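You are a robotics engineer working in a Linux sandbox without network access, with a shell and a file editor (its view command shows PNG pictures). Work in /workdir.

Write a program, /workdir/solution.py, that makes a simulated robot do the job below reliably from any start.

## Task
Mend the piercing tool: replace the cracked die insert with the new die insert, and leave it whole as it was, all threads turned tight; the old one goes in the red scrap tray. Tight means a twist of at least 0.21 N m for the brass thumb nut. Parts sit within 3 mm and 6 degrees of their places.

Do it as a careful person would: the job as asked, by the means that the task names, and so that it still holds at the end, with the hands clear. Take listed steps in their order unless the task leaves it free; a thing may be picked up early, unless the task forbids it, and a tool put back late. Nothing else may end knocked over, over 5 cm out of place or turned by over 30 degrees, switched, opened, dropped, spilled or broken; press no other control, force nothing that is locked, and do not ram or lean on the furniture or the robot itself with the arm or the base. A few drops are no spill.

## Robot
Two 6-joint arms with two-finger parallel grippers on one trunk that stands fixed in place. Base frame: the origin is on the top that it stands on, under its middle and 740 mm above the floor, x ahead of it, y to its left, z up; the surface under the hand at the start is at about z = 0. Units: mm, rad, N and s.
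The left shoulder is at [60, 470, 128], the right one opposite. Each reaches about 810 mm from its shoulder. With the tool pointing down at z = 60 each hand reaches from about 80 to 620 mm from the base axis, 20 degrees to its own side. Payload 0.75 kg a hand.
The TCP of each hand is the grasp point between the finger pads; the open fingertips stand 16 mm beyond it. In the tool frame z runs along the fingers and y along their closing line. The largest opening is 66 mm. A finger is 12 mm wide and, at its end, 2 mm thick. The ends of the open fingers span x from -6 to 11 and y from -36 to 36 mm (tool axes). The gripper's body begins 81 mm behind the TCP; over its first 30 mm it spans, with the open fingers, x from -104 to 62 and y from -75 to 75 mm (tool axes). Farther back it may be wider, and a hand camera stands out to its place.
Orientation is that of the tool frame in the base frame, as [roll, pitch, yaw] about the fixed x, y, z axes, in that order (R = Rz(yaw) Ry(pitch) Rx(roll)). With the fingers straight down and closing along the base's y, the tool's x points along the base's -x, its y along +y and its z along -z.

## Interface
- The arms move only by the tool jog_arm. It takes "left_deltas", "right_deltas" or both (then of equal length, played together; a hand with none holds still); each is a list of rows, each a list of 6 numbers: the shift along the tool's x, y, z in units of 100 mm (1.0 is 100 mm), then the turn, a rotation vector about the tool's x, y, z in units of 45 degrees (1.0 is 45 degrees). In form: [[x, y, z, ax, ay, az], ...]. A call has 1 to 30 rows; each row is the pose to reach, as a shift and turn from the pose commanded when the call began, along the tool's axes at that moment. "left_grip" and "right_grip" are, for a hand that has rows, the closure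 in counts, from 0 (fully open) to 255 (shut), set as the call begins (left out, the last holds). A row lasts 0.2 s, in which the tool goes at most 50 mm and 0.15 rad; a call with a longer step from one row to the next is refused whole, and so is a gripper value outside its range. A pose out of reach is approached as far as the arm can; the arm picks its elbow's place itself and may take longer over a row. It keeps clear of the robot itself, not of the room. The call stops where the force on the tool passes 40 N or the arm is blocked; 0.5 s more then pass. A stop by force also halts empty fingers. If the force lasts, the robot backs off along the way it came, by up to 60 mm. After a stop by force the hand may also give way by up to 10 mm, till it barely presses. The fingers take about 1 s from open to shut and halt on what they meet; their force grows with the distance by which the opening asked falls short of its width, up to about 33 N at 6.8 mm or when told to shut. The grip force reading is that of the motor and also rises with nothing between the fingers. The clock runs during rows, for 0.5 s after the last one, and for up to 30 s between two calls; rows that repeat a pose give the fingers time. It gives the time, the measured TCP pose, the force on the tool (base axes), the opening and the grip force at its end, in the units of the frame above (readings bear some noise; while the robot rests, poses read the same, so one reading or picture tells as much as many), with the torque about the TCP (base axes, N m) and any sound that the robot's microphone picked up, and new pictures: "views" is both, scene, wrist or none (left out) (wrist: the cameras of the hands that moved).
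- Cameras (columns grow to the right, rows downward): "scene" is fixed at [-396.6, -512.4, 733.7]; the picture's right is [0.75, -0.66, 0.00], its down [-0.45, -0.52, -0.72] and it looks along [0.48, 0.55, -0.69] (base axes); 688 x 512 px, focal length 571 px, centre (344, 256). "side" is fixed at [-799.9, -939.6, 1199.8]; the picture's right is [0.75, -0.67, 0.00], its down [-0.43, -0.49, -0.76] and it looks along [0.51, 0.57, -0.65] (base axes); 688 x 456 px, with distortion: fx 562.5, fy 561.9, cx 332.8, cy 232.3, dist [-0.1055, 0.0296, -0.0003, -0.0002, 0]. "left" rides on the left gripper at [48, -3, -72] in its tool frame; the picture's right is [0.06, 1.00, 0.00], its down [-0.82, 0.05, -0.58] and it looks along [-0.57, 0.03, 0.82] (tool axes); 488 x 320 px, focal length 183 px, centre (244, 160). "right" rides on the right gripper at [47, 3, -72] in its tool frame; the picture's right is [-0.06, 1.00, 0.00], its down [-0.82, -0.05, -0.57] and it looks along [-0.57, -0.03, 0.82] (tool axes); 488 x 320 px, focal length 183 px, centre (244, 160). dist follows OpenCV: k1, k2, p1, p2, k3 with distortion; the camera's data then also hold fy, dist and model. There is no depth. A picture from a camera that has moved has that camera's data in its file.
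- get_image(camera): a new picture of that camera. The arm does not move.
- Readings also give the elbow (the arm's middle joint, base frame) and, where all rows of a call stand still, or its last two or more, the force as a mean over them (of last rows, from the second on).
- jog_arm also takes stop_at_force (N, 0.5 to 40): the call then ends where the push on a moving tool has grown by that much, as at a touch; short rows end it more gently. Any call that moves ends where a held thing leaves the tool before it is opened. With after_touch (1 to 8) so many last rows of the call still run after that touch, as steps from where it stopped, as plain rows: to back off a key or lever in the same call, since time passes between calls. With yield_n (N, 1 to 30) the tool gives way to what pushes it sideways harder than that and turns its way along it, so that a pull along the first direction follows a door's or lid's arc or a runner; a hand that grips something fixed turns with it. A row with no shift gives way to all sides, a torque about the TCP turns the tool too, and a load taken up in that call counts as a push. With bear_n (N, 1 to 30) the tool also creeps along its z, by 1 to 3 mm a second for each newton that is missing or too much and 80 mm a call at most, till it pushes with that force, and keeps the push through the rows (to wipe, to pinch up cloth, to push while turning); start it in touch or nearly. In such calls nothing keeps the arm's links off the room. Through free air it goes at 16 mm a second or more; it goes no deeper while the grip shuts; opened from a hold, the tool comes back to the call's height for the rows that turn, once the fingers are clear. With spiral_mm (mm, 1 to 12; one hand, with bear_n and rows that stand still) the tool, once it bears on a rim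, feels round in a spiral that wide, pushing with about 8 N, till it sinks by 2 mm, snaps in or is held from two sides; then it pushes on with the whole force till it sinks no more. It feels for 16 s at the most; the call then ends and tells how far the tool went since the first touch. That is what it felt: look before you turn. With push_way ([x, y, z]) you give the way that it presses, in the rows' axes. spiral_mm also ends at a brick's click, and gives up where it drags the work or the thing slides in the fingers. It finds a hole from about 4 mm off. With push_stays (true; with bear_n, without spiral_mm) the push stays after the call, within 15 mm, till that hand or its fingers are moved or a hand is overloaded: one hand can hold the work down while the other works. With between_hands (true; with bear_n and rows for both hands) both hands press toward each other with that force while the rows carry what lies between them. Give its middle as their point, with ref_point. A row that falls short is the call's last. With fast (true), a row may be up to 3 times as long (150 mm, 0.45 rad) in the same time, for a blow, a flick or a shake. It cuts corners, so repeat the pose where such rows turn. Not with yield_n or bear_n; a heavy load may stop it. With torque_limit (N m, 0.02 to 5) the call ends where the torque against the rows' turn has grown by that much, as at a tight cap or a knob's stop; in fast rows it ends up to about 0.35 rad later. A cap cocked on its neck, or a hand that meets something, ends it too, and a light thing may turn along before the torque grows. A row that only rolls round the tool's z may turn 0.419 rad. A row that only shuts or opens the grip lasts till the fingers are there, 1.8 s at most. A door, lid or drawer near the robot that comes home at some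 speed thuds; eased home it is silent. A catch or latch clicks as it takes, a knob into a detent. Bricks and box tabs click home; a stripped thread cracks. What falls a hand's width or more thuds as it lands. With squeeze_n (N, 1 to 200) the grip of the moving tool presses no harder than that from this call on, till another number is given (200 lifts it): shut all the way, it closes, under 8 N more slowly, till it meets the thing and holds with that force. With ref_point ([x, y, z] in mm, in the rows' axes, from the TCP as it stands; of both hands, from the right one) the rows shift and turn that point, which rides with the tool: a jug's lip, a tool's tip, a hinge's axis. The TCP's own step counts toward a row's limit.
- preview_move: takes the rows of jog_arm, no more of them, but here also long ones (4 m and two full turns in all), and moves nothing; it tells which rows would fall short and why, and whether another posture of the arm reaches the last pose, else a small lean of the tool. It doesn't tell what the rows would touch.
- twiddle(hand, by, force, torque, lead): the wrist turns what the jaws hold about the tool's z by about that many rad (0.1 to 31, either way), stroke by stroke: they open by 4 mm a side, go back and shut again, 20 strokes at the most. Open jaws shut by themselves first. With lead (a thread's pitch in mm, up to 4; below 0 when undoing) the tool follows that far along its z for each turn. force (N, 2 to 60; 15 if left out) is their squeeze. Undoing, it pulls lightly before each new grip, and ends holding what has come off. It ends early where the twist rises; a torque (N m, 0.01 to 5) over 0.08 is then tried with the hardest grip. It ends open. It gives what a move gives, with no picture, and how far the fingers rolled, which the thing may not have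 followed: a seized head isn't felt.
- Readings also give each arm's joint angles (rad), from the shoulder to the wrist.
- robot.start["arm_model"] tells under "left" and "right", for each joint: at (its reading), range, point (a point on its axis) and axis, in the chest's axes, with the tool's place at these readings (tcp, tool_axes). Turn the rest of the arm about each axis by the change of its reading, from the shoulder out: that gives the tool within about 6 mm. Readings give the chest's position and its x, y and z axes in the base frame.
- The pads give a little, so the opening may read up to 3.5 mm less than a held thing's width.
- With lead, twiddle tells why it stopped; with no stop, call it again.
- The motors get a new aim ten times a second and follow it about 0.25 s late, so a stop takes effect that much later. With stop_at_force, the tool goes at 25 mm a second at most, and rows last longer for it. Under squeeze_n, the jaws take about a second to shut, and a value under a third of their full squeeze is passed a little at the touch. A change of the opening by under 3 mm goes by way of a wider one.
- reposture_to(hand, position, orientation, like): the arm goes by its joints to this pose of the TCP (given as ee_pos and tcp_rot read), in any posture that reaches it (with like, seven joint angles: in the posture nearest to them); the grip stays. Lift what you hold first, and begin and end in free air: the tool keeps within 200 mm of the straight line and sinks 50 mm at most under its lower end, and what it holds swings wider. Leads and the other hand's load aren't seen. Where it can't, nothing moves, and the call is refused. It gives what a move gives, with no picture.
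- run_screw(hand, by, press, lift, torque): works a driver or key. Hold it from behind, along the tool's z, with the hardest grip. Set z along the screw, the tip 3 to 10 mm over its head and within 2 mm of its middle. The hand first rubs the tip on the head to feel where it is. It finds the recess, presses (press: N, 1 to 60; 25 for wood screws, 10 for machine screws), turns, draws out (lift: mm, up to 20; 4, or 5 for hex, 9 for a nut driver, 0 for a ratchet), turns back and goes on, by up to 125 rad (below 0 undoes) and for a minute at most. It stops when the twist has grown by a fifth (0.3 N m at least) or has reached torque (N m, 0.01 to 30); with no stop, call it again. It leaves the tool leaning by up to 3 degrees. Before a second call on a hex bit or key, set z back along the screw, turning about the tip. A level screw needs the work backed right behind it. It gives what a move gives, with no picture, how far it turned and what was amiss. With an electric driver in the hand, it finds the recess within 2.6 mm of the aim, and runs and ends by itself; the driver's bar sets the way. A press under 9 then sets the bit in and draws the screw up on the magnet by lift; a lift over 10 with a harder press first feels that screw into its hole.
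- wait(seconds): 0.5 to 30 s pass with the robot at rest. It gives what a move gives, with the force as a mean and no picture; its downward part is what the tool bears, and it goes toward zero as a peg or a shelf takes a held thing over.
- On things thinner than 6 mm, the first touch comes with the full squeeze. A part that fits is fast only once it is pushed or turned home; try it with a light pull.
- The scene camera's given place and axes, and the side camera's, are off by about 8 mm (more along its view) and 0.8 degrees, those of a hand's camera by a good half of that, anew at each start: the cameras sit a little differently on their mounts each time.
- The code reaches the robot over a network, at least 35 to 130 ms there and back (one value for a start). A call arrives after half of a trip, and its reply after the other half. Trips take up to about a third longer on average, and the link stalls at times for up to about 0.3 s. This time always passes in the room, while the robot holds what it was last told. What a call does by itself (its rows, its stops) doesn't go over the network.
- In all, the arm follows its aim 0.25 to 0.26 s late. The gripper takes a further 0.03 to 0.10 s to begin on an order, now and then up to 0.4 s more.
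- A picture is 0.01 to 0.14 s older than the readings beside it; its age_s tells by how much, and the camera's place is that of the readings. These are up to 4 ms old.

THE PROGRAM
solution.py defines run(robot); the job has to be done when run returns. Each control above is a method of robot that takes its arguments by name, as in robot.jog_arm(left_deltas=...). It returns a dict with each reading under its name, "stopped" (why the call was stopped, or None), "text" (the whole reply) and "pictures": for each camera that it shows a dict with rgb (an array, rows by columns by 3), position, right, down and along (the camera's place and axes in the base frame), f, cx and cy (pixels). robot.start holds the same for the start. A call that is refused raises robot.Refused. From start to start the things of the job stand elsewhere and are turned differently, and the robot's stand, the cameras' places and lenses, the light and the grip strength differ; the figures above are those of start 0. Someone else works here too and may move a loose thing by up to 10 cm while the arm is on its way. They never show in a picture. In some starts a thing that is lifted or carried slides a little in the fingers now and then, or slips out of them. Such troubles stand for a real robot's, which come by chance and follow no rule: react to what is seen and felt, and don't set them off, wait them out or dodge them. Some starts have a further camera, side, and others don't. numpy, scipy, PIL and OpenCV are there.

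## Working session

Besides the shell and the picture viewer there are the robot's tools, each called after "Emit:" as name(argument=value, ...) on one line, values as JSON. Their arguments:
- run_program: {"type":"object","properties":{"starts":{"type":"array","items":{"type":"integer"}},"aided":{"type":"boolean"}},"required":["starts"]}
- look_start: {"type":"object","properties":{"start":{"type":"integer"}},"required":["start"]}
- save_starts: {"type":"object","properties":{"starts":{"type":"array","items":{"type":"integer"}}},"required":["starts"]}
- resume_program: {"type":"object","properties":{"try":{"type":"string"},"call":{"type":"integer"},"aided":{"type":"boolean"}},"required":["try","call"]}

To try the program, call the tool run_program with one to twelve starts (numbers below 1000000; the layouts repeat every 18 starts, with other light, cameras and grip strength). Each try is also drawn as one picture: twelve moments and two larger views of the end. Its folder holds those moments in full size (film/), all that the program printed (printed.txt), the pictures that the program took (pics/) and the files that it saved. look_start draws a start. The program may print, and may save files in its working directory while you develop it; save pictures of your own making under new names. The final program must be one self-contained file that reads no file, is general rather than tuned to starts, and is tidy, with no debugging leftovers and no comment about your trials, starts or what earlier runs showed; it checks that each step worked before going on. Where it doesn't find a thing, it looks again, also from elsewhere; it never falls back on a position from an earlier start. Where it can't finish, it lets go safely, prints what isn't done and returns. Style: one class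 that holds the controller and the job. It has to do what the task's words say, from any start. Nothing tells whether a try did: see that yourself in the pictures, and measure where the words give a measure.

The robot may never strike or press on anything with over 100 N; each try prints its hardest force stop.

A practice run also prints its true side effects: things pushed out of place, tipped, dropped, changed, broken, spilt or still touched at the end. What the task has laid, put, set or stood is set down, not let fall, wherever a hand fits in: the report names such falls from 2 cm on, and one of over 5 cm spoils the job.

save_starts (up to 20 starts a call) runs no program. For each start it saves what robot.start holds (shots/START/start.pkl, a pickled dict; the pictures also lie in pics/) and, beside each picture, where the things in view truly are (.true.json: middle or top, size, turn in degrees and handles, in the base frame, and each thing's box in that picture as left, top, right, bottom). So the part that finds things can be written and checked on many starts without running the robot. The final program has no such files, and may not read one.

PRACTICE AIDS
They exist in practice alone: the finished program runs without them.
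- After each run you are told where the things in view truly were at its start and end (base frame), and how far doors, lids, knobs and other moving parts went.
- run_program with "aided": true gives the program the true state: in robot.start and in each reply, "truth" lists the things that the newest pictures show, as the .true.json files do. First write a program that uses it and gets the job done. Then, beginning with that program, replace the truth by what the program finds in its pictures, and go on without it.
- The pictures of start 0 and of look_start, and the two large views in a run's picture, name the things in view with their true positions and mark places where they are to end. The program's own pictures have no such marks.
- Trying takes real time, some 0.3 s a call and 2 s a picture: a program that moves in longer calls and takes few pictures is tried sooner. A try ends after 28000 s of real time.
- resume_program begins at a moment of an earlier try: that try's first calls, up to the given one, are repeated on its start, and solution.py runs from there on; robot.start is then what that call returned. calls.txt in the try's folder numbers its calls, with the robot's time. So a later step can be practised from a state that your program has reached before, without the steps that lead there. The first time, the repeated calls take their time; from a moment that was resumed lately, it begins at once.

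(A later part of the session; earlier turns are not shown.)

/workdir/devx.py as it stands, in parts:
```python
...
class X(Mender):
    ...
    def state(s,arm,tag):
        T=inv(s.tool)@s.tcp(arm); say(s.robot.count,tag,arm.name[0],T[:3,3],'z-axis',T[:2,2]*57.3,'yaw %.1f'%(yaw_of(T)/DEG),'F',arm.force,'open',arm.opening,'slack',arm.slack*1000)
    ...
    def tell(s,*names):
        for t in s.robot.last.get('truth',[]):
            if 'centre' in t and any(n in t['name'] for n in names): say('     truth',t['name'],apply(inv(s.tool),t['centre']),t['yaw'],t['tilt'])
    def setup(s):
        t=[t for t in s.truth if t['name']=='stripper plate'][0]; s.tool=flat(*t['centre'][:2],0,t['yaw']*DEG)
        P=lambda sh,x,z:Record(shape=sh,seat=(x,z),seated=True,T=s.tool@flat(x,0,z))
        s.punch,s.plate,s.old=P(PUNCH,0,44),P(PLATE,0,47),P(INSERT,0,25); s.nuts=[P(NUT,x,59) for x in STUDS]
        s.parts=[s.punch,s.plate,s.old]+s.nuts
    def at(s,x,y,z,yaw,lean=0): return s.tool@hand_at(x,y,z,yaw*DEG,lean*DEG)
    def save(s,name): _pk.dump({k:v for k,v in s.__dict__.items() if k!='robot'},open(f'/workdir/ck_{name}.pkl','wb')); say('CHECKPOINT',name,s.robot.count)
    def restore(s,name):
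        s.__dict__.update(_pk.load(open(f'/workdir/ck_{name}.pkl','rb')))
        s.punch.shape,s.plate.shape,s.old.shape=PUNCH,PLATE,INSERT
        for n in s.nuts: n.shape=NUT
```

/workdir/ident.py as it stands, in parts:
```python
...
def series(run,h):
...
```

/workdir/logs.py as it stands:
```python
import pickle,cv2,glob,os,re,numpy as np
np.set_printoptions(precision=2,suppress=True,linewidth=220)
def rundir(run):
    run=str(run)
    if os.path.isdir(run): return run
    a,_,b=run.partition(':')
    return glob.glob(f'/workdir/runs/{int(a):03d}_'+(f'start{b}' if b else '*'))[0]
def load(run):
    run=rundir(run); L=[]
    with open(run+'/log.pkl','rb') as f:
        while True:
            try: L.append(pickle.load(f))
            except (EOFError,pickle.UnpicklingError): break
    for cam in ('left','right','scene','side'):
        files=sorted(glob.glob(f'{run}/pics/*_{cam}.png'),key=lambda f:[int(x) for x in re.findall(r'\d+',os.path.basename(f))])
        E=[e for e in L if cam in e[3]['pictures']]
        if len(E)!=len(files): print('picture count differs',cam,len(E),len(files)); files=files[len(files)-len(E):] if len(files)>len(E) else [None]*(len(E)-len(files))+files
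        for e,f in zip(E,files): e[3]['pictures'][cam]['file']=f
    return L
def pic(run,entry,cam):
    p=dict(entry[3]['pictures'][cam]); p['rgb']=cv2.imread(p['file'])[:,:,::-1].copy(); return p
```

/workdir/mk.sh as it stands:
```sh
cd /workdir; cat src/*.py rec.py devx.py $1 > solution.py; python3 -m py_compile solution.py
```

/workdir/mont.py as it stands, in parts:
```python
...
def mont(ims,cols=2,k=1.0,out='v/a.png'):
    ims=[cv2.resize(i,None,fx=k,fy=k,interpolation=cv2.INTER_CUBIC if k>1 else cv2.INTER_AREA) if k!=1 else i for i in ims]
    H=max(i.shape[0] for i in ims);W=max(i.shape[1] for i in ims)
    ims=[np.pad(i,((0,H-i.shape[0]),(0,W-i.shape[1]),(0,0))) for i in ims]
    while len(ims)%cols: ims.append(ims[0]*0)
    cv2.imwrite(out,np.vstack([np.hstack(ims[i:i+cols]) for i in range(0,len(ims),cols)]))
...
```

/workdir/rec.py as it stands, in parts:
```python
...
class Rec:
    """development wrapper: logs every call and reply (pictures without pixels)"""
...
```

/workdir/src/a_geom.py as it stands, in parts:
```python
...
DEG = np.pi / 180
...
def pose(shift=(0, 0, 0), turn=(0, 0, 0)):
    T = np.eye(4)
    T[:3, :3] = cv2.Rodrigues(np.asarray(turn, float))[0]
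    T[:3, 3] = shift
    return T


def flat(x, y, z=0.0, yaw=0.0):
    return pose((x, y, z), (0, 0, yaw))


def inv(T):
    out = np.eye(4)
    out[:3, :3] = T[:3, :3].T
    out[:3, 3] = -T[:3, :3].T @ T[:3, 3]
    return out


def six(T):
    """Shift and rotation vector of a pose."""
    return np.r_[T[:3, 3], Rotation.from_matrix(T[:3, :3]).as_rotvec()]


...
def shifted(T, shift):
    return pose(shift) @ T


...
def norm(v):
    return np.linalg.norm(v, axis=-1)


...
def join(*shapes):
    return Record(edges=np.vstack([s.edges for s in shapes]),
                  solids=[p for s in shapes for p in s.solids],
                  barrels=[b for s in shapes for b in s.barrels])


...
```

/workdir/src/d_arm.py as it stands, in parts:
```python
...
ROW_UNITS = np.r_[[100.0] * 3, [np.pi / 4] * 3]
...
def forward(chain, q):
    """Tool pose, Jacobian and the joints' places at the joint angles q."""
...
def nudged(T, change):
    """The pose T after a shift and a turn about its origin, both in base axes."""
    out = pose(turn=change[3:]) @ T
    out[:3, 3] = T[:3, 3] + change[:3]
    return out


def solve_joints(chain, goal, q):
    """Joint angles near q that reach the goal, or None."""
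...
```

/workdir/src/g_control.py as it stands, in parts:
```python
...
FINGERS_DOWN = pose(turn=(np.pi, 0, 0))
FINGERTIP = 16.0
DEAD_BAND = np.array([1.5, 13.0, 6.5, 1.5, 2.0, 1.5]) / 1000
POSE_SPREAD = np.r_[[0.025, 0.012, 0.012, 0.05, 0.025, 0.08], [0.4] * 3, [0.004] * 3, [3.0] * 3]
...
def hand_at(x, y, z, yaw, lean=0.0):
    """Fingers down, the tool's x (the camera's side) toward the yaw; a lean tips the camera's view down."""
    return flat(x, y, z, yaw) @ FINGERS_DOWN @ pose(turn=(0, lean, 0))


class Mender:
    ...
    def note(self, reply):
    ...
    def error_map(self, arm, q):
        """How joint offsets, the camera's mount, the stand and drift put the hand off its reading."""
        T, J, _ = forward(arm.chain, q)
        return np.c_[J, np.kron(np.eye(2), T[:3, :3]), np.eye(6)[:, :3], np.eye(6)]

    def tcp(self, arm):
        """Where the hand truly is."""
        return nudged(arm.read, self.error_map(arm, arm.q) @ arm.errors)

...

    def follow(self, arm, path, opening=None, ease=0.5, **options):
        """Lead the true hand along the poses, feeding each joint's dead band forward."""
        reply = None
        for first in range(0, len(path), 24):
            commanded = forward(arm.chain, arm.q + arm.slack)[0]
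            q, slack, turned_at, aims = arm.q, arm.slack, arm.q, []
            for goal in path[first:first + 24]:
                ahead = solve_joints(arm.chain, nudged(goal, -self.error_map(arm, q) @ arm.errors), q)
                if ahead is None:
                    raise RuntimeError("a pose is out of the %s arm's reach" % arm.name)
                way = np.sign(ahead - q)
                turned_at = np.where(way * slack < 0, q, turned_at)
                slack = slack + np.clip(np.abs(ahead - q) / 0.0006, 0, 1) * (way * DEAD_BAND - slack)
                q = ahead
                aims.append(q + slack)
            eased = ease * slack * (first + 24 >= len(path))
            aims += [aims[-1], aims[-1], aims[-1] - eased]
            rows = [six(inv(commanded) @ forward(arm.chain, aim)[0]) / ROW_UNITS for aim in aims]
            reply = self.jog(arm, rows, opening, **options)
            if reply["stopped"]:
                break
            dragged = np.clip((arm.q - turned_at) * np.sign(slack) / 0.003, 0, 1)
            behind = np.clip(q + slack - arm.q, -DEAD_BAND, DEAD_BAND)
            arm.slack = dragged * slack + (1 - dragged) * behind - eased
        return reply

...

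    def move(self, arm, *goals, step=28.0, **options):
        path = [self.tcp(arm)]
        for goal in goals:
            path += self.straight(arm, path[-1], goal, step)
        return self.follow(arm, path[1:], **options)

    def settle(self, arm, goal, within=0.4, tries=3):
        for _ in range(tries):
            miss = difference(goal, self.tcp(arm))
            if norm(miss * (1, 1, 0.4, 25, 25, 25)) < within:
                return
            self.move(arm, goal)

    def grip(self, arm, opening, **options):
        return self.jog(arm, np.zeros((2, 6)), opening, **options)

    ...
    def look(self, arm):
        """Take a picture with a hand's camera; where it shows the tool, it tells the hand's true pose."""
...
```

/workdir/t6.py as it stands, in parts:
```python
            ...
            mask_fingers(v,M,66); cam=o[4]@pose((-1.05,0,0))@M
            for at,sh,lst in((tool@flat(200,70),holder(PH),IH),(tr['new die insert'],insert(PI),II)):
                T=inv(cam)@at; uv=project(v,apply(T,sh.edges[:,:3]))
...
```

View /workdir/v/a.png

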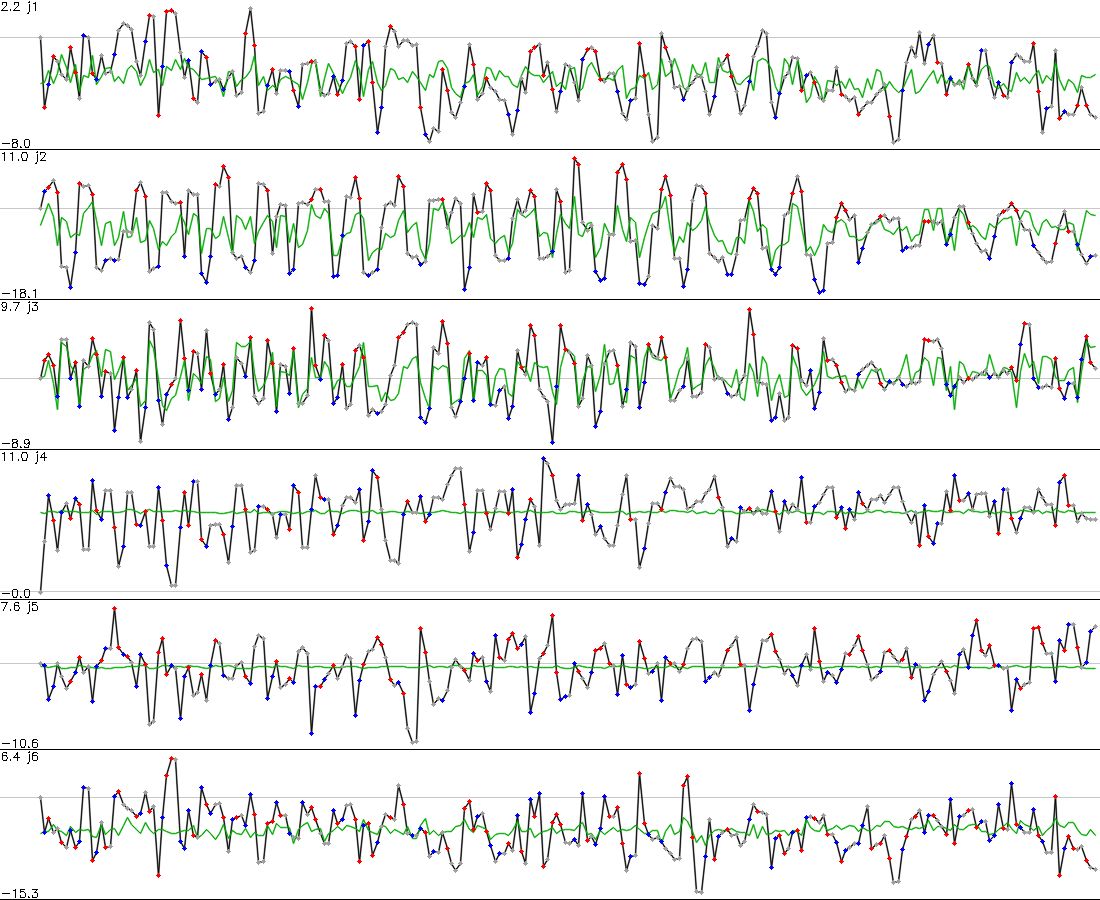

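```bash
cd /workdir && cat > t8.py <<'E'
from ident import *
np.set_printoptions(precision=1,linewidth=200)
ch,S=series('5:17','right')
i0=[i for i,s in enumerate(S) if i and abs(s.qc-S[i-1].qc).max()<0.012][0]
print(len(S),i0)
idx=[i for i in range(1,len(S)) if abs(S[i].qc-S[i-1].qc).max()<0.016 and abs(S[i].qc-S[i-1].qc).max()>0.0005][:72]
a=S[idx[0]]
for i in idx:
    s=S[i]; print(s.n,' | '.join('%6.1f %6.1f %5.0f'%((s.qc-a.qc)[j]*1000,(s.q-a.qc)[j]*1000,(s.qa-a.qa)[j]*1000) for j in (0,1,2,4)))
E
python3 t8.py
```

```text
137 5
168    0.0    7.6     0 |    0.0   28.3     0 |    0.0  -13.9     0 |    0.0    8.6     0
169   -3.7    2.0    -5 |    1.5   27.7     0 |   -2.0  -12.7     0 |    0.5    8.1     0
170   -7.4   -1.0    -8 |    3.1   28.0    -1 |   -4.1  -14.5     0 |    1.0    9.6     0
171  -11.1   -3.9   -12 |    4.7   27.6    -1 |   -6.1  -13.6     0 |    1.6    9.1     0
172   -7.4   -4.7   -12 |    3.1   26.5    -1 |   -4.1  -12.8     0 |    1.0    7.5     0
173   -3.7   -1.4    -8 |    1.5   26.5    -1 |   -2.0  -13.9     0 |    0.5    8.5     0
174   -0.0    2.4    -5 |   -0.0   25.3    -1 |   -0.0  -12.0     0 |    0.0    7.8     0
175    3.7    6.9     0 |   -1.5   25.1    -1 |    2.0  -11.7     2 |   -0.5    7.7     0
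176    7.4    8.2     0 |   -3.0   25.1    -3 |    4.0  -10.9     4 |   -1.0    8.9    -2
177   11.1   14.3     7 |   -4.5   23.7    -5 |    5.9  -10.1     4 |   -1.5    8.5    -2
178   14.9   16.5     9 |   -6.0   22.1    -7 |    7.8  -10.0     4 |   -2.0    9.4    -2
179   18.6   22.2    14 |   -7.4   22.5    -7 |    9.7  -10.6     6 |   -2.4    9.5    -2
180   14.9   21.8    14 |   -6.0   21.9    -7 |    7.8  -10.1     6 |   -2.0    9.7    -2
181   11.1   19.7    11 |   -4.5   21.0    -7 |    5.9   -9.0     6 |   -1.5    9.4    -2
182    7.4   16.5     9 |   -3.0   19.9    -8 |    4.0   -7.8     6 |   -1.0    7.5    -2
183    3.7   12.8     6 |   -1.5   20.3    -8 |    2.0   -8.7     6 |   -0.5    8.0    -2
184    0.0    8.5     0 |    0.0   20.1    -8 |    0.0   -9.8     6 |   -0.0    9.3    -2
185   -3.7    3.9    -3 |    1.5   18.9    -8 |   -2.0   -8.3     4 |    0.5    7.0    -2
186   -7.4    0.7    -7 |    3.1   19.1    -8 |   -4.0   -9.2     4 |    1.0    7.8    -2
187  -11.1   -2.2   -10 |    4.7   19.1    -8 |   -6.1  -10.5     2 |    1.5    7.2     0
188   -7.4   -2.4   -10 |    3.1   19.3    -8 |   -4.0  -11.5     2 |    1.0    8.0     0
189   -3.7   -1.3    -8 |    1.5   19.1   -10 |   -2.0  -11.6     2 |    0.5    8.3     0
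190   -0.0    1.8    -7 |   -0.0   19.3   -10 |    0.0  -12.9     2 |   -0.0    9.4     0
191    3.7    7.5     0 |   -1.5   18.4   -10 |    2.0  -11.0     2 |   -0.5    8.4     0
192    5.3    7.7     0 |    4.5   18.3   -10 |   -6.1  -11.1     2 |    1.5    8.7    -2
193    6.9   10.2     2 |   10.6   18.9   -10 |  -14.2  -15.4    -1 |    3.5    9.1    -2
194    8.5   10.9     4 |   16.7   18.6   -10 |  -22.3  -23.6    -8 |    5.5   10.3     0
195   10.1   13.4     6 |   22.8   18.0   -10 |  -30.5  -31.0   -17 |    7.6    8.4     0
196    8.5   13.2     6 |   16.7   19.7   -10 |  -22.4  -33.6   -19 |    5.6   11.9     1
197    6.9   13.1     6 |   10.6   19.4   -10 |  -14.3  -33.2   -17 |    3.6   11.8     1
198    5.3   13.2     6 |    4.5   19.5   -10 |   -6.3  -23.8    -8 |    1.7   11.5     1
199    3.7   13.1     6 |   -1.6   17.6   -10 |    1.8  -17.8    -3 |   -0.2   10.9     1
200    2.1   12.4     4 |   -7.7   18.0   -10 |    9.8   -9.1     6 |   -2.2   11.2     1
201    0.4   11.5     4 |  -13.7   16.6   -12 |   17.8   -3.0    11 |   -4.1    9.8     0
202   -1.3    7.2     0 |  -19.7    8.3   -19 |   25.8    6.6    19 |   -6.0    8.5     0
203   -3.0    6.8     0 |  -25.8    0.9   -28 |   33.7   17.0    30 |   -7.9    5.5    -4
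204   -1.3    5.3    -1 |  -19.7   -0.0   -28 |   25.8   17.5    32 |   -6.0    5.9    -4
205    0.4    4.8    -1 |  -13.7   -0.2   -28 |   17.8   16.0    30 |   -4.1    4.4    -6
206    2.1    4.9    -1 |   -7.7   -0.3   -28 |    9.8    4.7    18 |   -2.2    4.4    -6
207    3.7    5.9    -1 |   -1.6    0.3   -28 |    1.8   -2.9    11 |   -0.2    6.0    -4
208    5.3    6.5    -1 |    4.5    0.2   -28 |   -6.2  -12.3     2 |    1.7    7.9    -2
209    6.9    9.6     2 |   10.6    3.1   -24 |  -14.3  -17.5    -5 |    3.6    8.2     0
210    8.5   10.4     2 |   16.7   10.9   -17 |  -22.3  -24.6   -12 |    5.5    7.6     0
211   10.1   13.7     6 |   22.9   15.1   -12 |  -30.5  -32.6   -19 |    7.5   11.3     1
212    8.5   13.8     6 |   16.7   15.4   -12 |  -22.3  -33.0   -21 |    5.5   11.4     1
213    6.9   13.8     6 |   10.6   15.4   -12 |  -14.3  -33.0   -21 |    3.6   11.4     1
214    5.3   12.4     6 |    4.5   16.0   -12 |   -6.2  -24.9   -12 |    1.7   12.3     1
215    3.7   10.5     4 |   -1.6   15.2   -12 |    1.8  -13.0     0 |   -0.2   10.6     1
216    3.7   11.6     4 |   -3.7   15.5   -12 |   -5.6  -13.0     0 |    9.3   13.2     5
217    3.6   11.1     4 |   -5.8   15.2   -12 |  -13.1  -15.2    -1 |   18.9   21.1    12
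218    3.5    8.7     2 |   -7.9   15.2   -14 |  -20.6  -20.2    -7 |   28.4   30.6    21
219    3.5    8.8     2 |   -9.9   15.8   -14 |  -28.1  -31.6   -17 |   38.0   41.4    31
220    3.5    7.9     0 |   -7.9   15.0   -14 |  -20.6  -31.5   -17 |   28.4   40.2    31
221    3.6    8.3     0 |   -5.8   13.3   -14 |  -13.1  -30.1   -17 |   18.9   30.7    22
222    3.6    8.1     0 |   -3.7   15.2   -14 |   -5.6  -24.8   -10 |    9.3   22.6    12
223    3.7    9.4     0 |   -1.6   14.4   -14 |    1.8  -16.6    -1 |   -0.2   12.6     3
224    3.7    7.8     0 |    0.6   14.1   -14 |    9.1   -7.7     6 |   -9.8    2.4    -7
225    3.8    8.4     0 |    2.9   14.3   -14 |   16.4   -2.6    11 |  -19.3   -6.4   -16
226    3.9    8.1     0 |    5.3   13.5   -15 |   23.5    8.4    21 |  -28.9  -16.6   -27
227    3.9    7.9     0 |    7.7   13.6   -15 |   30.6   12.7    26 |  -38.4  -24.8   -35
228    3.9    8.4     2 |    5.3   13.5   -15 |   23.5   13.2    26 |  -28.9  -25.2   -35
229    3.8    8.6     2 |    3.0   14.3   -15 |   16.3   11.6    26 |  -19.3  -15.1   -27
230    3.8    9.3     2 |    0.7   12.5   -15 |    9.0    4.0    16 |   -9.8   -5.8   -14
231    3.7    9.3     2 |   -1.5   13.5   -15 |    1.7   -1.8    13 |   -0.2    3.1    -6
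232    3.7    9.7     2 |   -3.7   12.8   -15 |   -5.7   -6.9     7 |    9.3    9.9     1
233    3.6    9.7     2 |   -5.8   12.8   -15 |  -13.1  -16.8    -3 |   18.9   19.8    10
234    3.5    9.6     2 |   -7.8   12.3   -15 |  -20.7  -22.3    -8 |   28.5   29.2    21
235    3.5    9.2     2 |   -9.7   10.7   -15 |  -28.3  -25.9   -14 |   38.0   36.4    28
236    3.5    9.4     2 |   -7.8   12.2   -15 |  -20.7  -30.3   -17 |   28.5   39.2    29
237    3.6    8.9     2 |   -5.7   12.4   -15 |  -13.2  -30.6   -17 |   18.9   33.3    24
238    3.6    9.2     2 |   -3.6   12.0   -15 |   -5.8  -26.1   -12 |    9.4   23.8    14
239    3.7    8.6     2 |   -1.5   11.6   -17 |    1.7  -16.4    -3 |   -0.2   12.6     3
```

```bash
cd /workdir && python3 - <<'E'
from core import *
import json,pickle
ims=[]
for n in (1,3,5,8,9,12,15,16,34):
    im=cv2.imread(f'shots/{n}/pics/000_scene.png'); cv2.putText(im,str(n),(5,30),0,1,(0,0,255),2); ims.append(im)
mont(ims,3,0.62)
for n in range(18):
    T={}
    for c in('scene','side','left','right'):
        for t in json.load(open(f'shots/{n}/pics/000_{c}.true.json'))['things']: T[t['name']]=t
    f=lambda k:(T[k]['centre'][:2],T[k]['yaw']) if k in T else None
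    print(n,'tool',f('stripper plate'),'new',f('new die insert'),'leaf',f('leaflet'))
E
```

```text
0 tool ([130.0, 0.0], -90.0) new ([9.0, -334.0], -44.0) leaf ([428.0, 74.0], -107.0)
1 tool ([120.0, 50.0], 90.0) new ([217.0, 155.0], -34.0) leaf None
2 tool ([180.0, -50.0], -90.0) new ([96.0, -181.0], 156.0) leaf ([436.0, -137.0], -106.0)
3 tool ([130.0, 0.0], -90.0) new ([23.0, -293.0], 58.0) leaf ([394.0, 80.0], -88.0)
4 tool ([130.0, 0.0], -90.0) new ([116.0, -321.0], -167.0) leaf ([424.0, -119.0], -76.0)
5 tool ([180.0, -50.0], -90.0) new ([40.0, -213.0], -140.0) leaf ([440.0, -84.0], -85.0)
6 tool ([130.0, 0.0], -90.0) new ([27.0, -194.0], -52.0) leaf ([417.0, 0.0], -77.0)
7 tool ([130.0, 0.0], -90.0) new ([54.0, -264.0], -65.0) leaf ([374.0, 66.0], -107.0)
8 tool ([130.0, 0.0], -90.0) new ([128.0, -231.0], 68.0) leaf ([390.0, -100.0], -72.0)
9 tool ([180.0, -50.0], -90.0) new ([82.0, -107.0], 96.0) leaf ([426.0, -94.0], -74.0)
10 tool ([180.0, -50.0], -90.0) new ([292.0, -82.0], 16.0) leaf ([491.0, -27.0], -106.0)
11 tool ([180.0, 0.0], -90.0) new ([216.0, -300.0], 139.0) leaf ([399.0, 28.0], -101.0)
12 tool ([130.0, 0.0], -90.0) new ([-1.0, -207.0], -2.0) leaf ([360.0, -47.0], -98.0)
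13 tool ([180.0, -50.0], -90.0) new ([109.0, -228.0], 47.0) leaf ([433.0, 7.0], -87.0)
14 tool ([180.0, 0.0], -90.0) new ([41.0, -150.0], -122.0) leaf ([428.0, -112.0], -77.0)
15 tool ([120.0, 50.0], 90.0) new ([261.0, 173.0], 104.0) leaf None
16 tool ([370.0, 0.0], 90.0) new ([426.0, 193.0], -88.0) leaf ([184.0, -66.0], 92.0)
17 tool ([180.0, -50.0], -90.0) new ([50.0, -152.0], -175.0) leaf ([454.0, -92.0], -80.0)
```

View /workdir/v/a.png

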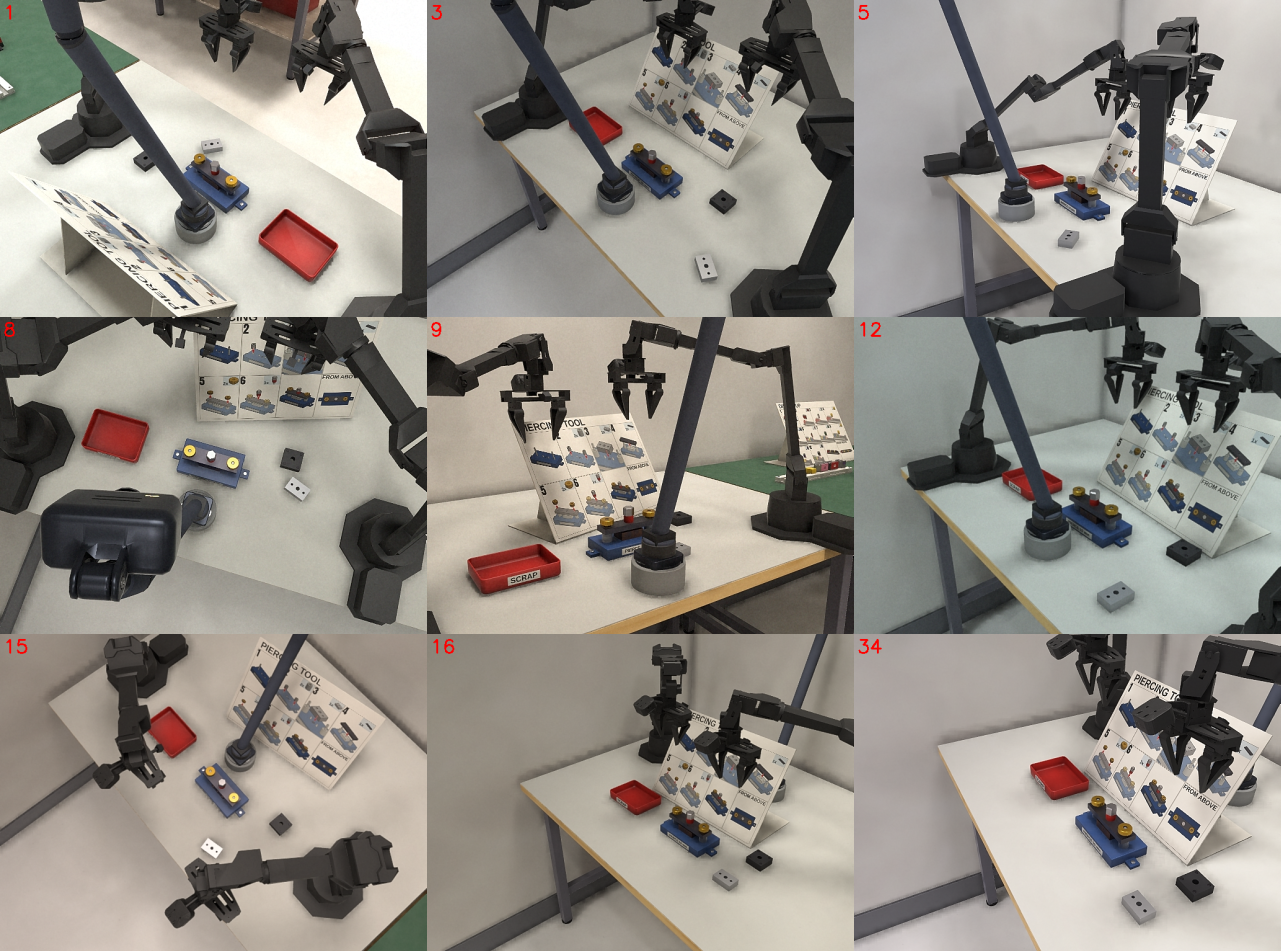

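```bash
cd /workdir
python3 - <<'E'
s=open('src/g_control.py').read()
a=s.index("    def follow("); b=s.index("    def move(")
s=s[:a]+'''    def follow(self, arm, path, opening=None, ease=0.5, touching=False, **options):
        """Lead the true hand along the poses, feeding each joint's dead band forward."""
        reply = None
        for first in range(0, len(path), 26):
            commanded = forward(arm.chain, arm.q + arm.slack)[0]
            q, slack, turned_at, aims = arm.q, np.clip(arm.slack, -DEAD_BAND, DEAD_BAND), arm.q, []
            for goal in path[first:first + 26]:
                ahead = solve_joints(arm.chain, nudged(goal, -self.error_map(arm, q) @ arm.errors), q)
                if ahead is None:
                    raise RuntimeError("a pose is out of the %s arm's reach" % arm.name)
                way = np.sign(ahead - q)
                turned_at = np.where(way * slack < 0, q, turned_at)
                slack = slack + np.clip(np.abs(ahead - q) / 0.001, 0, 1) * (way * DEAD_BAND - slack)
                q = ahead
                aims.append(q + slack)
            eased = ease * slack * (first + 26 >= len(path))
            aims += [aims[-1], aims[-1], aims[-1] - eased]
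            rows = [six(inv(commanded) @ forward(arm.chain, aim)[0]) for aim in aims]
            reply = self.jog(arm, rows, opening, **options)
            if reply["stopped"]:
                break
            if not touching:
                dragged = np.clip((arm.q - turned_at) * np.sign(slack) / 0.004, 0, 1)
                behind = np.clip(arm.slack + eased, -1.2 * DEAD_BAND, 1.2 * DEAD_BAND)
                arm.slack = dragged * slack + (1 - dragged) * behind - eased
        return reply

    def jog(self, arm, rows, opening=None, **options):
        """Play rows (mm, rad) and keep track of how far the command lies ahead of the joints."""
        commanded = forward(arm.chain, arm.q + arm.slack)[0] @ pose(rows[-1][:3], rows[-1][3:])
        options[arm.name + "_deltas"] = (np.array(rows) / ROW_UNITS).tolist()
        if opening is not None:
            options[arm.name + "_grip"] = int(np.clip(round(255 * (1 - opening / 66)), 0, 255))
        reply = self.note(self.robot.jog_arm(**options))
        aim = solve_joints(arm.chain, commanded, arm.q)
        reset = reply["stopped"] or aim is None or "bear_n" in options or "out of reach" in reply["text"]
        arm.slack = np.zeros(6) if reset else aim - arm.q
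        return reply

    def roll(self, arm, angle, sink=0.0, opening=None, step=0.41, **options):
        n = int(np.ceil(abs(angle) / step))
        rows = np.outer(np.arange(opening is None, n + 1) / max(n, 1), (0, 0, sink, 0, 0, angle))
        return self.jog(arm, rows, opening, **options)

'''+s[b:]
s=s.replace("[1.5, 13.0, 6.5, 1.5, 2.0, 1.5]","[2.0, 14.5, 7.0, 2.5, 3.0, 2.5]")
open('src/g_control.py','w').write(s)
E
cat >> devx.py <<'E'
    def true_pose(s,name,near=None):
        c=[t for t in s.robot.last.get('truth',[]) if t['name']==name]
        if not c: return None
        t=min(c,key=lambda t:0 if near is None else norm(np.array(t['centre'])-near[:3,3])); return flat(*t['centre'][:2],t['centre'][2]-t['size'][2]/2,t['yaw']*DEG)
    def xpick(s,arm,part,z,yaw,opening,lift=True):
        g=part.T@hand_at(0,0,z,yaw*DEG); s.move(arm,shifted(g,(0,0,42)),opening=opening); s.look(arm)
        s.move(arm,shifted(g,(0,0,5)),step=10,ease=0); s.look(arm); s.move(arm,g,step=3); s.settle(arm,g,0.7,2)
        if lift:
            s.grip(arm,0); s.state(arm,'gripped'); s.hold(arm,part)
    def hold(s,arm,part):
        part.seated=False; arm.load=part; part.in_hand=inv(s.tcp(arm))@part.T
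    def xput(s,arm,T,opening,high):
        part=arm.load; g=T@inv(part.in_hand); s.move(arm,shifted(g,(0,0,high)),shifted(g,(0,0,15)),ease=0); s.look(arm)
        s.move(arm,shifted(g,(0,0,-3)),step=3,touching=True,ease=0); s.state(arm,'down'); s.grip(arm,opening); arm.load=None; part.T=T
        s.move(arm,shifted(g,(0,0,45)),step=10); s.look(arm)
    def rise(s,arm,z,step=6):
        T=s.tcp(arm); s.move(arm,shifted(T,(0,0,z-T[2,3])),step=step)
E
cat > exp7.py <<'E'
def run(robot):
    s=X.__new__(X); s.robot=Rec(robot); s.restore('nutoff'); L,R=s.arms
    R.load.in_hand=pose((0,0,22))@FINGERS_DOWN
    s.xput(R,s.tool@flat(140,0),45,85); s.tell('nut'); s.rise(R,125,25)
    n=s.nuts[0]; s.xpick(R,n,20,-100,45,lift=False)
    for k in range(16):
        s.roll(R,-200*DEG,-0.7,opening=0)
        if k>=7:
            g=s.tcp(R); s.move(R,shifted(g,(0,0,4)),step=2,touching=True,ease=0); s.state(R,'pulled %d'%k); s.look(R); s.tell('nut')
            if s.tcp(R)[2,3]-g[2,3]>2.7: break
            s.move(R,g,touching=True,ease=1)
        s.roll(R,200*DEG,0,opening=42)
    n.T=shifted(n.T,(0,0,11)); s.hold(R,n); s.rise(R,112); s.look(R); s.tell('nut')
    s.xput(R,s.tool@flat(90,80,0,-100*DEG),45,85); s.tell('nut'); s.rise(R,110,25)
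    for p in ((20,0,110,0),(-30,0,100,40),(-20,0,100,-50),(40,0,100,-90),(10,0,100,90)):
        s.move(R,s.at(*p)); s.look(R)
    s.xpick(R,s.plate,18,0,52); s.look(R); s.rise(R,80,3); s.look(R); s.tell('plate','bush'); s.rise(R,105,4); s.look(R); s.tell('plate','bush'); s.save('plate')
    s.xput(R,s.tool@flat(-20,90),50,58); s.tell('plate'); s.rise(R,110,25)
    for p in ((20,0,110,0),(-30,0,100,40),(-20,0,100,-50),(40,0,100,-90),(10,0,100,90),(0,0,100,0)):
        s.move(R,s.at(*p)); s.look(R)
    s.xpick(R,s.old,20,0,52); s.look(R); s.rise(R,55,3); s.look(R); s.tell('cracked'); s.rise(R,72,4); s.look(R); s.tell('cracked'); s.save('insert')
    s.xput(R,s.tool@flat(10,-85),50,52); s.tell('cracked'); s.rise(R,110,25)
    for p in ((20,0,110,0),(-30,0,100,40),(-20,0,100,-50),(40,0,100,-90),(10,0,100,90),(0,0,100,0),(10,0,65,0),(0,0,65,50),(0,0,65,-50),(0,0,100,0)):
        s.move(R,s.at(*p)); s.look(R)
    s.save('bare')
E
./mk.sh exp7.py
```

```text
(no output)
```

Emit:
resume_program(try="009_start17", call=77, aided=true)

```text
start 17: the program ran to its end; ended at 438 s after 162 calls; force stops 0; side effects: none; picture: runs/011_start17/film.png
truly, at the start (base frame, mm): new die insert middle [50.0, -152.0, 9.0], turned -175.0 degrees; stripper plate middle [180.0, -50.0, 53.0], turned -90.0 degrees; piercing punch middle [180.0, -50.0, 68.0], turned -90.0 degrees; brass thumb nut middle [180.0, 5.0, 67.0], turned -90.0 degrees; brass thumb nut middle [180.0, -105.0, 67.0], turned -90.0 degrees; cracked die insert middle [180.0, -50.0, 34.0], turned -90.0 degrees; scrap tray top [180.0, 210.0, 4.0], turned -90.0 degrees; leaflet middle [454.0, -92.0, 133.0], turned -80.0 degrees; red scrap tray middle [180.0, 210.0, 15.0], turned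 -90.0 degrees
truly, at the end (base frame, mm): new die insert middle [50.0, -152.0, 9.0], turned -175.0 degrees; stripper plate middle [269.0, -30.0, 6.0], turned -90.0 degrees; piercing punch middle [249.0, -248.0, 30.0], turned -87.0 degrees; spacer bush middle [180.0, 5.0, 36.0], turned -90.0 degrees; spacer bush middle [180.0, -105.0, 36.0], turned -90.0 degrees; brass thumb nut middle [270.0, 26.0, 20.0], turned -142.0 degrees; brass thumb nut middle [180.0, -189.0, 8.0], turned -160.0 degrees; cracked die insert middle [96.0, -58.0, 9.0], turned -90.0 degrees; scrap tray top [180.0, 210.0, 4.0], turned -90.0 degrees; red scrap tray middle [180.0, 210.0, 15.0], turned -90.0 degrees; leaflet middle [454.0, -92.0, 133.0], turned -80.0 degrees
```

```bash
cd /workdir && cat runs/011_start17/dev.txt | sed 's/slack.*//' | grep -v look | tr -s ' ' | cut -c1-150
```

```text
 1 move [140. 0. 37.] miss [-0.5 1.9 4.5 0.6 -0.2 0. ] F [0.6 2.2 7. ]
 3 move [140. 0. 19.] miss [ 0.1 -0.1 3.3 0.1 -0. -0.2] F [-0.2 0.4 21. ]
3 down r [140.1 0.1 22.3] z-axis [-0.1 0. ] yaw -0.2 F [-0.2 0.4 21. ] open 27.0 
 5 move [140. 0. 67.] miss [-1.4 -0.2 -1.9 -0.1 0.2 -0.1] F [-2. -1.1 -7.6]
 truth brass thumb nut [-55. 0. 67.] -90.0 0
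 truth brass thumb nut [139. 0. 8.] -160.0 0
 7 move [140.8 -1.3 125. ] miss [ 0.8 -0.3 -0.9 0.1 -0.2 0.1] F [-1.1 -1.2 -8.3]
 8 move [-55. 0. 121.] miss [ 0.9 0.8 0.3 -0.3 -0. -0. ] F [ -2.3 -14.8 -4.2]
 10 move [-55. 0. 84.] miss [-0.4 0.5 0.7 -0.3 -0.1 -0.1] F [0.9 1.6 5.2]
 12 move [-55. 0. 79.] miss [ 0.2 -0. -1.2 0.1 -0.3 0.1] F [-0.2 2.5 3.5]
 28 move [-55. 2.1 82.8] miss [-0.1 0. -3.9 -0.1 -0. 0.3] F [ -5. -17.1 -15.4]
28 pulled 7 r [-55. 2. 78.9] z-axis [0.5 1.5] yaw 99.3 F [ -5. -17.1 -15.4] open 27.2 
 truth brass thumb nut [-55. 0. 73.] 71.0 0
 truth brass thumb nut [139. 0. 8.] -160.0 0
 30 move [-55. 2.1 78.8] miss [-0.8 -0.1 0.5 -0.1 0.3 -0.2] F [-0.5 2.3 3.3]
 33 move [-54.6 -2. 83.2] miss [ 0. -0.1 -4. -0.1 -0. 0.3] F [ -2.8 -7.8 -16.1]
33 pulled 8 r [-54.5 -2. 79.2] z-axis [0.9 0.7] yaw 98.7 F [ -2.8 -7.8 -16.1] open 28.3 
 truth brass thumb nut [-55. 0. 73.] -92.0 0
 truth brass thumb nut [139. 0. 8.] -160.0 0
 35 move [-54.6 -2. 79.2] miss [-0.1 0.1 0.1 0.1 0.1 -0. ] F [2.4 9.4 1.4]
 38 move [-55.1 2. 83.8] miss [-0.1 -0. -3.9 -0. 0.1 0.3] F [ -2.6 -12.3 -18.7]
38 pulled 9 r [-55.1 1.9 79.9] z-axis [0.6 0.7] yaw 97.5 F [ -2.6 -12.3 -18.7] open 27.8 
 truth brass thumb nut [-55. 0. 74.] 109.0 0
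 truth brass thumb nut [139. 0. 8.] -160.0 0
 40 move [-55.1 2. 79.8] miss [-0.6 -0.4 0.2 0.1 0.2 0.1] F [-1.6 -4.7 1. ]
 43 move [-55. -1.9 84.8] miss [ 0.1 -0. -2.5 -0. 0.1 0.2] F [-2.5 -4.9 -8.2]
43 pulled 10 r [-55. -1.8 82.3] z-axis [ 0.9 -0.2] yaw 97.2 F [-2.5 -4.9 -8.2] open 26.9 
 truth brass thumb nut [-55. 0. 76.] -60.0 1
 truth brass thumb nut [139. 0. 8.] -160.0 0
 45 move [-55. -1.9 80.8] miss [-0.2 -0.1 0.3 0.1 0.1 0.1] F [-2.3 -8.2 -2.1]
 48 move [-55. 2.9 86.3] miss [-0.2 0.1 -3.3 0. -0. -0. ] F [-0.4 1.1 -5.5]
48 pulled 11 r [-55.1 2.7 83. ] z-axis [ 0.6 -0.3] yaw 95.7 F [-0.4 1.1 -5.5] open 28.2 
 truth brass thumb nut [-55. 0. 76.] 135.0 3
 truth brass thumb nut [139. 0. 8.] -160.0 0
 50 move [-55. 2.9 82.3] miss [-0.1 0. -0. 0.1 0.3 0.1] F [0.2 2.1 0.9]
 53 move [-55. -2.4 87.1] miss [ 0.7 0.1 -2.2 -0. -0. 0.2] F [-0.5 -1. -7.1]
53 pulled 12 r [-55.1 -1.7 84.9] z-axis [ 1. -1.7] yaw 95.3 F [-0.5 -1. -7.1] open 26.9 
 truth brass thumb nut [-55. 1. 77.] -18.0 5
 truth brass thumb nut [139. 0. 8.] -160.0 0
 55 move [-55. -2.4 83.1] miss [-0.2 -0.3 0.6 -0.1 0.1 0.1] F [-1. -2.6 -0.5]
 58 move [-55.1 3. 88.2] miss [-0.2 -0. -3. 0. 0.2 0.1] F [ 0.7 3.9 -6.1]
58 pulled 13 r [-55.1 2.8 85.2] z-axis [ 0.7 -2. ] yaw 94.1 F [ 0.7 3.9 -6.1] open 28.2 
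 truth brass thumb nut [-55. 0. 77.] 176.0 5
 truth brass thumb nut [139. 0. 8.] -160.0 0
 60 move [-55.1 3. 84.2] miss [ 0.2 0.4 0.2 0.3 0.3 -0.1] F [ -1.9 -10.4 0. ]
 63 move [-55.1 -2.4 89.6] miss [ 0.7 0.1 -1.9 0. 0.2 0.3] F [-3. -6.3 -8.2]
63 pulled 14 r [-55.2 -1.7 87.7] z-axis [ 0.9 -2.2] yaw 93.7 F [-3. -6.3 -8.2] open 26.9 
 truth brass thumb nut [-55. 1. 77.] 26.0 5
 truth brass thumb nut [139. 0. 8.] -160.0 0
 65 move [-55.1 -2.4 85.6] miss [-0.1 -0.1 0.2 0. 0.3 -0.3] F [2.3 7.4 5.5]
 68 move [-55. 3.1 90.4] miss [ 0.1 0.4 -3.5 -0. -0. -0. ] F [-0.7 -0.9 -8.3]
68 pulled 15 r [-55.4 3.2 86.9] z-axis [ 0.6 -2.1] yaw 92.2 F [-0.7 -0.9 -8.3] open 28.1 
 truth brass thumb nut [-55. 0. 76.] -141.0 4
 truth brass thumb nut [139. 0. 8.] -160.0 0
 70 move [-55. 3.1 86.4] miss [0.1 0.4 0.2 0. 0. 0.1] F [-0.5 -0.4 1. ]
 72 move [-55.3 4.4 112. ] miss [-0.4 0.8 -6.9 -0.5 0.2 -0.1] F [ 2. 9.3 -5. ]
 truth brass thumb nut [-55. 0. 74.] -141.0 0
 truth brass thumb nut [139. 0. 8.] -160.0 0
 74 move [94.4 79.5 31.8] miss [ 0.3 -1. 7.2 1.2 0.6 -0.2] F [1.8 1.9 6.6]
 76 move [94.4 79.5 13.8] miss [-1.1 1.3 4.2 0.3 -0.4 -0.3] F [-2.3 -5. 19.4]
76 down r [93.1 78.4 18. ] z-axis [-4.9 1.6] yaw 152.5 F [-2.3 -5. 19.4] open 41.9 
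 78 move [94.4 79.5 61.8] miss [-1.5 0.9 -3.6 -0.3 -0.2 0.1] F [ 1. 1.7 -4.6]
 truth brass thumb nut [-55. 0. 74.] -141.0 0
 truth brass thumb nut [139. 0. 8.] -160.0 0
 80 move [ 93.5 77.9 110. ] miss [ 0.2 -0.2 -0.9 0.1 -0.1 0.2] F [-0.4 -3.1 -8.8]
 82 move [ 20. 0. 110.] miss [-0.1 2. 0.8 0.2 -0.3 0.3] F [-3.2 -8.5 -1.6]
 84 move [-30. 0. 100.] miss [ 1.6 -0.8 0. -0.3 0. -0.4] F [ 0. -3.9 0.4]
 86 move [-20. 0. 100.] miss [-0.8 -1.2 -5.8 -0.6 -0.1 0.4] F [ 5.9 18.1 -0.1]
 88 move [ 40. 0. 100.] miss [-0.6 1.1 1.3 0.1 0. -0.3] F [ 5.5 16.7 0.8]
 91 move [ 10. 0. 100.] miss [ 0. -1.1 -0.1 0.1 -0. 0. ] F [-2.4 -9. -0.8]
 93 move [ 0. 0. 107.] miss [ 0.5 -0.4 -0.8 -0.1 0. -0.1] F [-3.3 -9.4 -2.3]
 95 move [ 0. 0. 70.] miss [ 1.1 -0.3 1.6 0.1 -0.1 -0.1] F [1.4 1.8 5.8]
 97 move [ 0. 0. 65.] miss [-0.4 0.3 -0.6 -0.1 -0. -0.1] F [ -2.6 -10.4 0. ]
98 gripped r [-0.5 -0.2 64.4] z-axis [-0. 0.1] yaw -0.0 F [0.5 0.5 5.2] open 35.8 
 100 move [-0.2 -0.1 80. ] miss [-0.4 -0.5 -8. -1. 0.3 0.1] F [ -1.1 -4.6 -12.3]
 truth stripper plate [ 1. 0. 61.] -90.0 1
 truth spacer bush [-55. 0. 36.] -90.0 0
 102 move [ 0.3 -0.2 105. ] miss [-0.6 -0.3 -5.9 -0.7 -0.1 0.2] F [ 2.7 7. -10.9]
 truth stripper plate [ 1. -1. 88.] -90.0 2
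 truth spacer bush [-55. 0. 36.] -90.0 0
 truth spacer bush [55. 0. 36.] -90.0 0
CHECKPOINT plate 103
 104 move [-20.5 89.8 32.4] miss [-1.1 1.9 6.6 0.8 -0.1 0.2] F [1.1 3.3 1.7]
 106 move [-20.5 89.8 14.4] miss [-0.4 -0.4 3.8 0.1 0.2 -0.2] F [-3. -2.4 5.7]
106 down r [-20.1 89.4 18.2] z-axis [-0.1 -0.1] yaw -0.2 F [-3. -2.4 5.7] open 35.8 
 108 move [-20.5 89.8 62.4] miss [ 0.7 0.7 0.3 -0.1 0.1 0.2] F [ 2.2 7.5 -4.3]
 truth stripper plate [-20. 89. 6.] -90.0 0
 110 move [-21.2 90.5 110. ] miss [ 0. -0.1 1.8 0.1 -0.1 -0.7] F [-2.5 -5.9 -8.2]
 111 move [ 20. 0. 110.] miss [ 1.1 -0.6 -0.1 0.1 -0.2 0.3] F [ 5.2 14.7 0. ]
 113 move [-30. 0. 100.] miss [-1.3 1.1 4.2 0.3 -0.3 0.2] F [-0.9 -2.9 -0.4]
 115 move [-20. 0. 100.] miss [ 0.7 -1.4 -5. -0.5 -0.1 -0.2] F [ 2.1 9.8 -1.6]
 117 move [ 40. 0. 100.] miss [-0.8 0.4 1.7 0.3 0.1 -0.1] F [ 1.7 9.1 -1. ]
 120 move [ 10. 0. 100.] miss [ 1.1 -1. -0.1 -0.1 0. -0.2] F [-1.2 -7.4 -2.3]
 122 move [ 0. 0. 100.] miss [ 1.1 -0.6 0.6 0.2 -0. 0.3] F [-1.3 -3.4 -0.3]
 124 move [ 0. 0. 87.] miss [ 0.6 -0.8 -1.1 -0.1 0.1 -0.3] F [0. 0.5 4.1]
 126 move [ 0. 0. 50.] miss [ 0. 0.7 2. 0. -0.1 -0. ] F [1.2 3. 6.6]
 128 move [ 0. 0. 45.] miss [-0. 0.7 0.3 0.1 -0. 0.3] F [ 0.2 -1.8 2.6]
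129 gripped r [-1.1 -0.5 45.2] z-axis [-0.2 -0. ] yaw 0.3 F [-0.7 -2.5 4.6] open 35.8 
 131 move [-1. -0.4 55. ] miss [-0.1 -0.2 -6.7 -0.5 -0. -0.3] F [ 3. 7.5 -5.9]
 truth cracked die insert [ 0. 0. 37.] -90.0 1
 133 move [-0.8 -0.4 72. ] miss [-1.2 -1.3 -4. -0.7 0.3 0. ] F [ 0.5 5. -9.2]
 truth cracked die insert [ 2. -2. 57.] -90.0 1
CHECKPOINT insert 134
 135 move [ 8.9 -85.5 35.2] miss [ 0.4 0.6 8.7 0.7 -0.6 0.4] F [-0.2 2. 4.4]
 137 move [ 8.9 -85.5 17.2] miss [ 0.2 1.2 3.5 0.6 -0.2 0.2] F [-1. -7. 12.3]
137 down r [ 7.7 -85.3 20.7] z-axis [-0.7 0.1] yaw 0.5 F [-1. -7. 12.3] open 35.8 
 139 move [ 8.9 -85.5 65.2] miss [ 0.5 -1.1 -3.9 -0.3 -0.3 0.1] F [-0.4 -2.3 -7. ]
 truth cracked die insert [ 8. -84. 9.] -90.0 0
 141 move [ 9.8 -85.3 110. ] miss [-0. -0.3 -1.4 0.3 -0.1 0.1] F [ 0.9 3.7 -5.6]
 142 move [ 20. 0. 110.] miss [ 0.9 0.7 2.9 0.4 0.2 -0.2] F [-1.8 -5.6 0. ]
 144 move [-30. 0. 100.] miss [-0.4 -0.3 0.6 -0.2 -0.2 -0.1] F [ -3.8 -14.8 -3.3]
 146 move [-20. 0. 100.] miss [-0.4 -0.4 -5.2 -0.6 0.1 0.3] F [ 3.4 9.5 -1.8]
 148 move [ 40. 0. 100.] miss [-0.5 0. 2. 0.1 -0.1 -0.2] F [ 2.3 9.9 -1.2]
 151 move [ 10. 0. 100.] miss [0.2 0.4 0.4 0. 0. 0.2] F [-2. -7.1 0. ]
 153 move [ 0. 0. 100.] miss [ 1.4 0.1 -0.4 0.1 -0. -0.2] F [-1.8 -7.1 -1.5]
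 155 move [10. 0. 65.] miss [ 0.1 -1.1 1.2 -0. -0. -0. ] F [ 0.1 -3.6 2.3]
 157 move [ 0. 0. 65.] miss [-1.7 0.2 -1.1 0. 0.1 -0.1] F [ -3.4 -12.9 -3. ]
 159 move [ 0. 0. 65.] miss [ 0.9 0.5 0.4 -0.1 -0.2 0.1] F [-0.2 -0.1 2.9]
 161 move [ 0. 0. 100.] miss [-0.2 -0.5 -4.2 -0.6 0.2 0.2] F [ 1.8 6.6 -2.2]
CHECKPOINT bare 162
```

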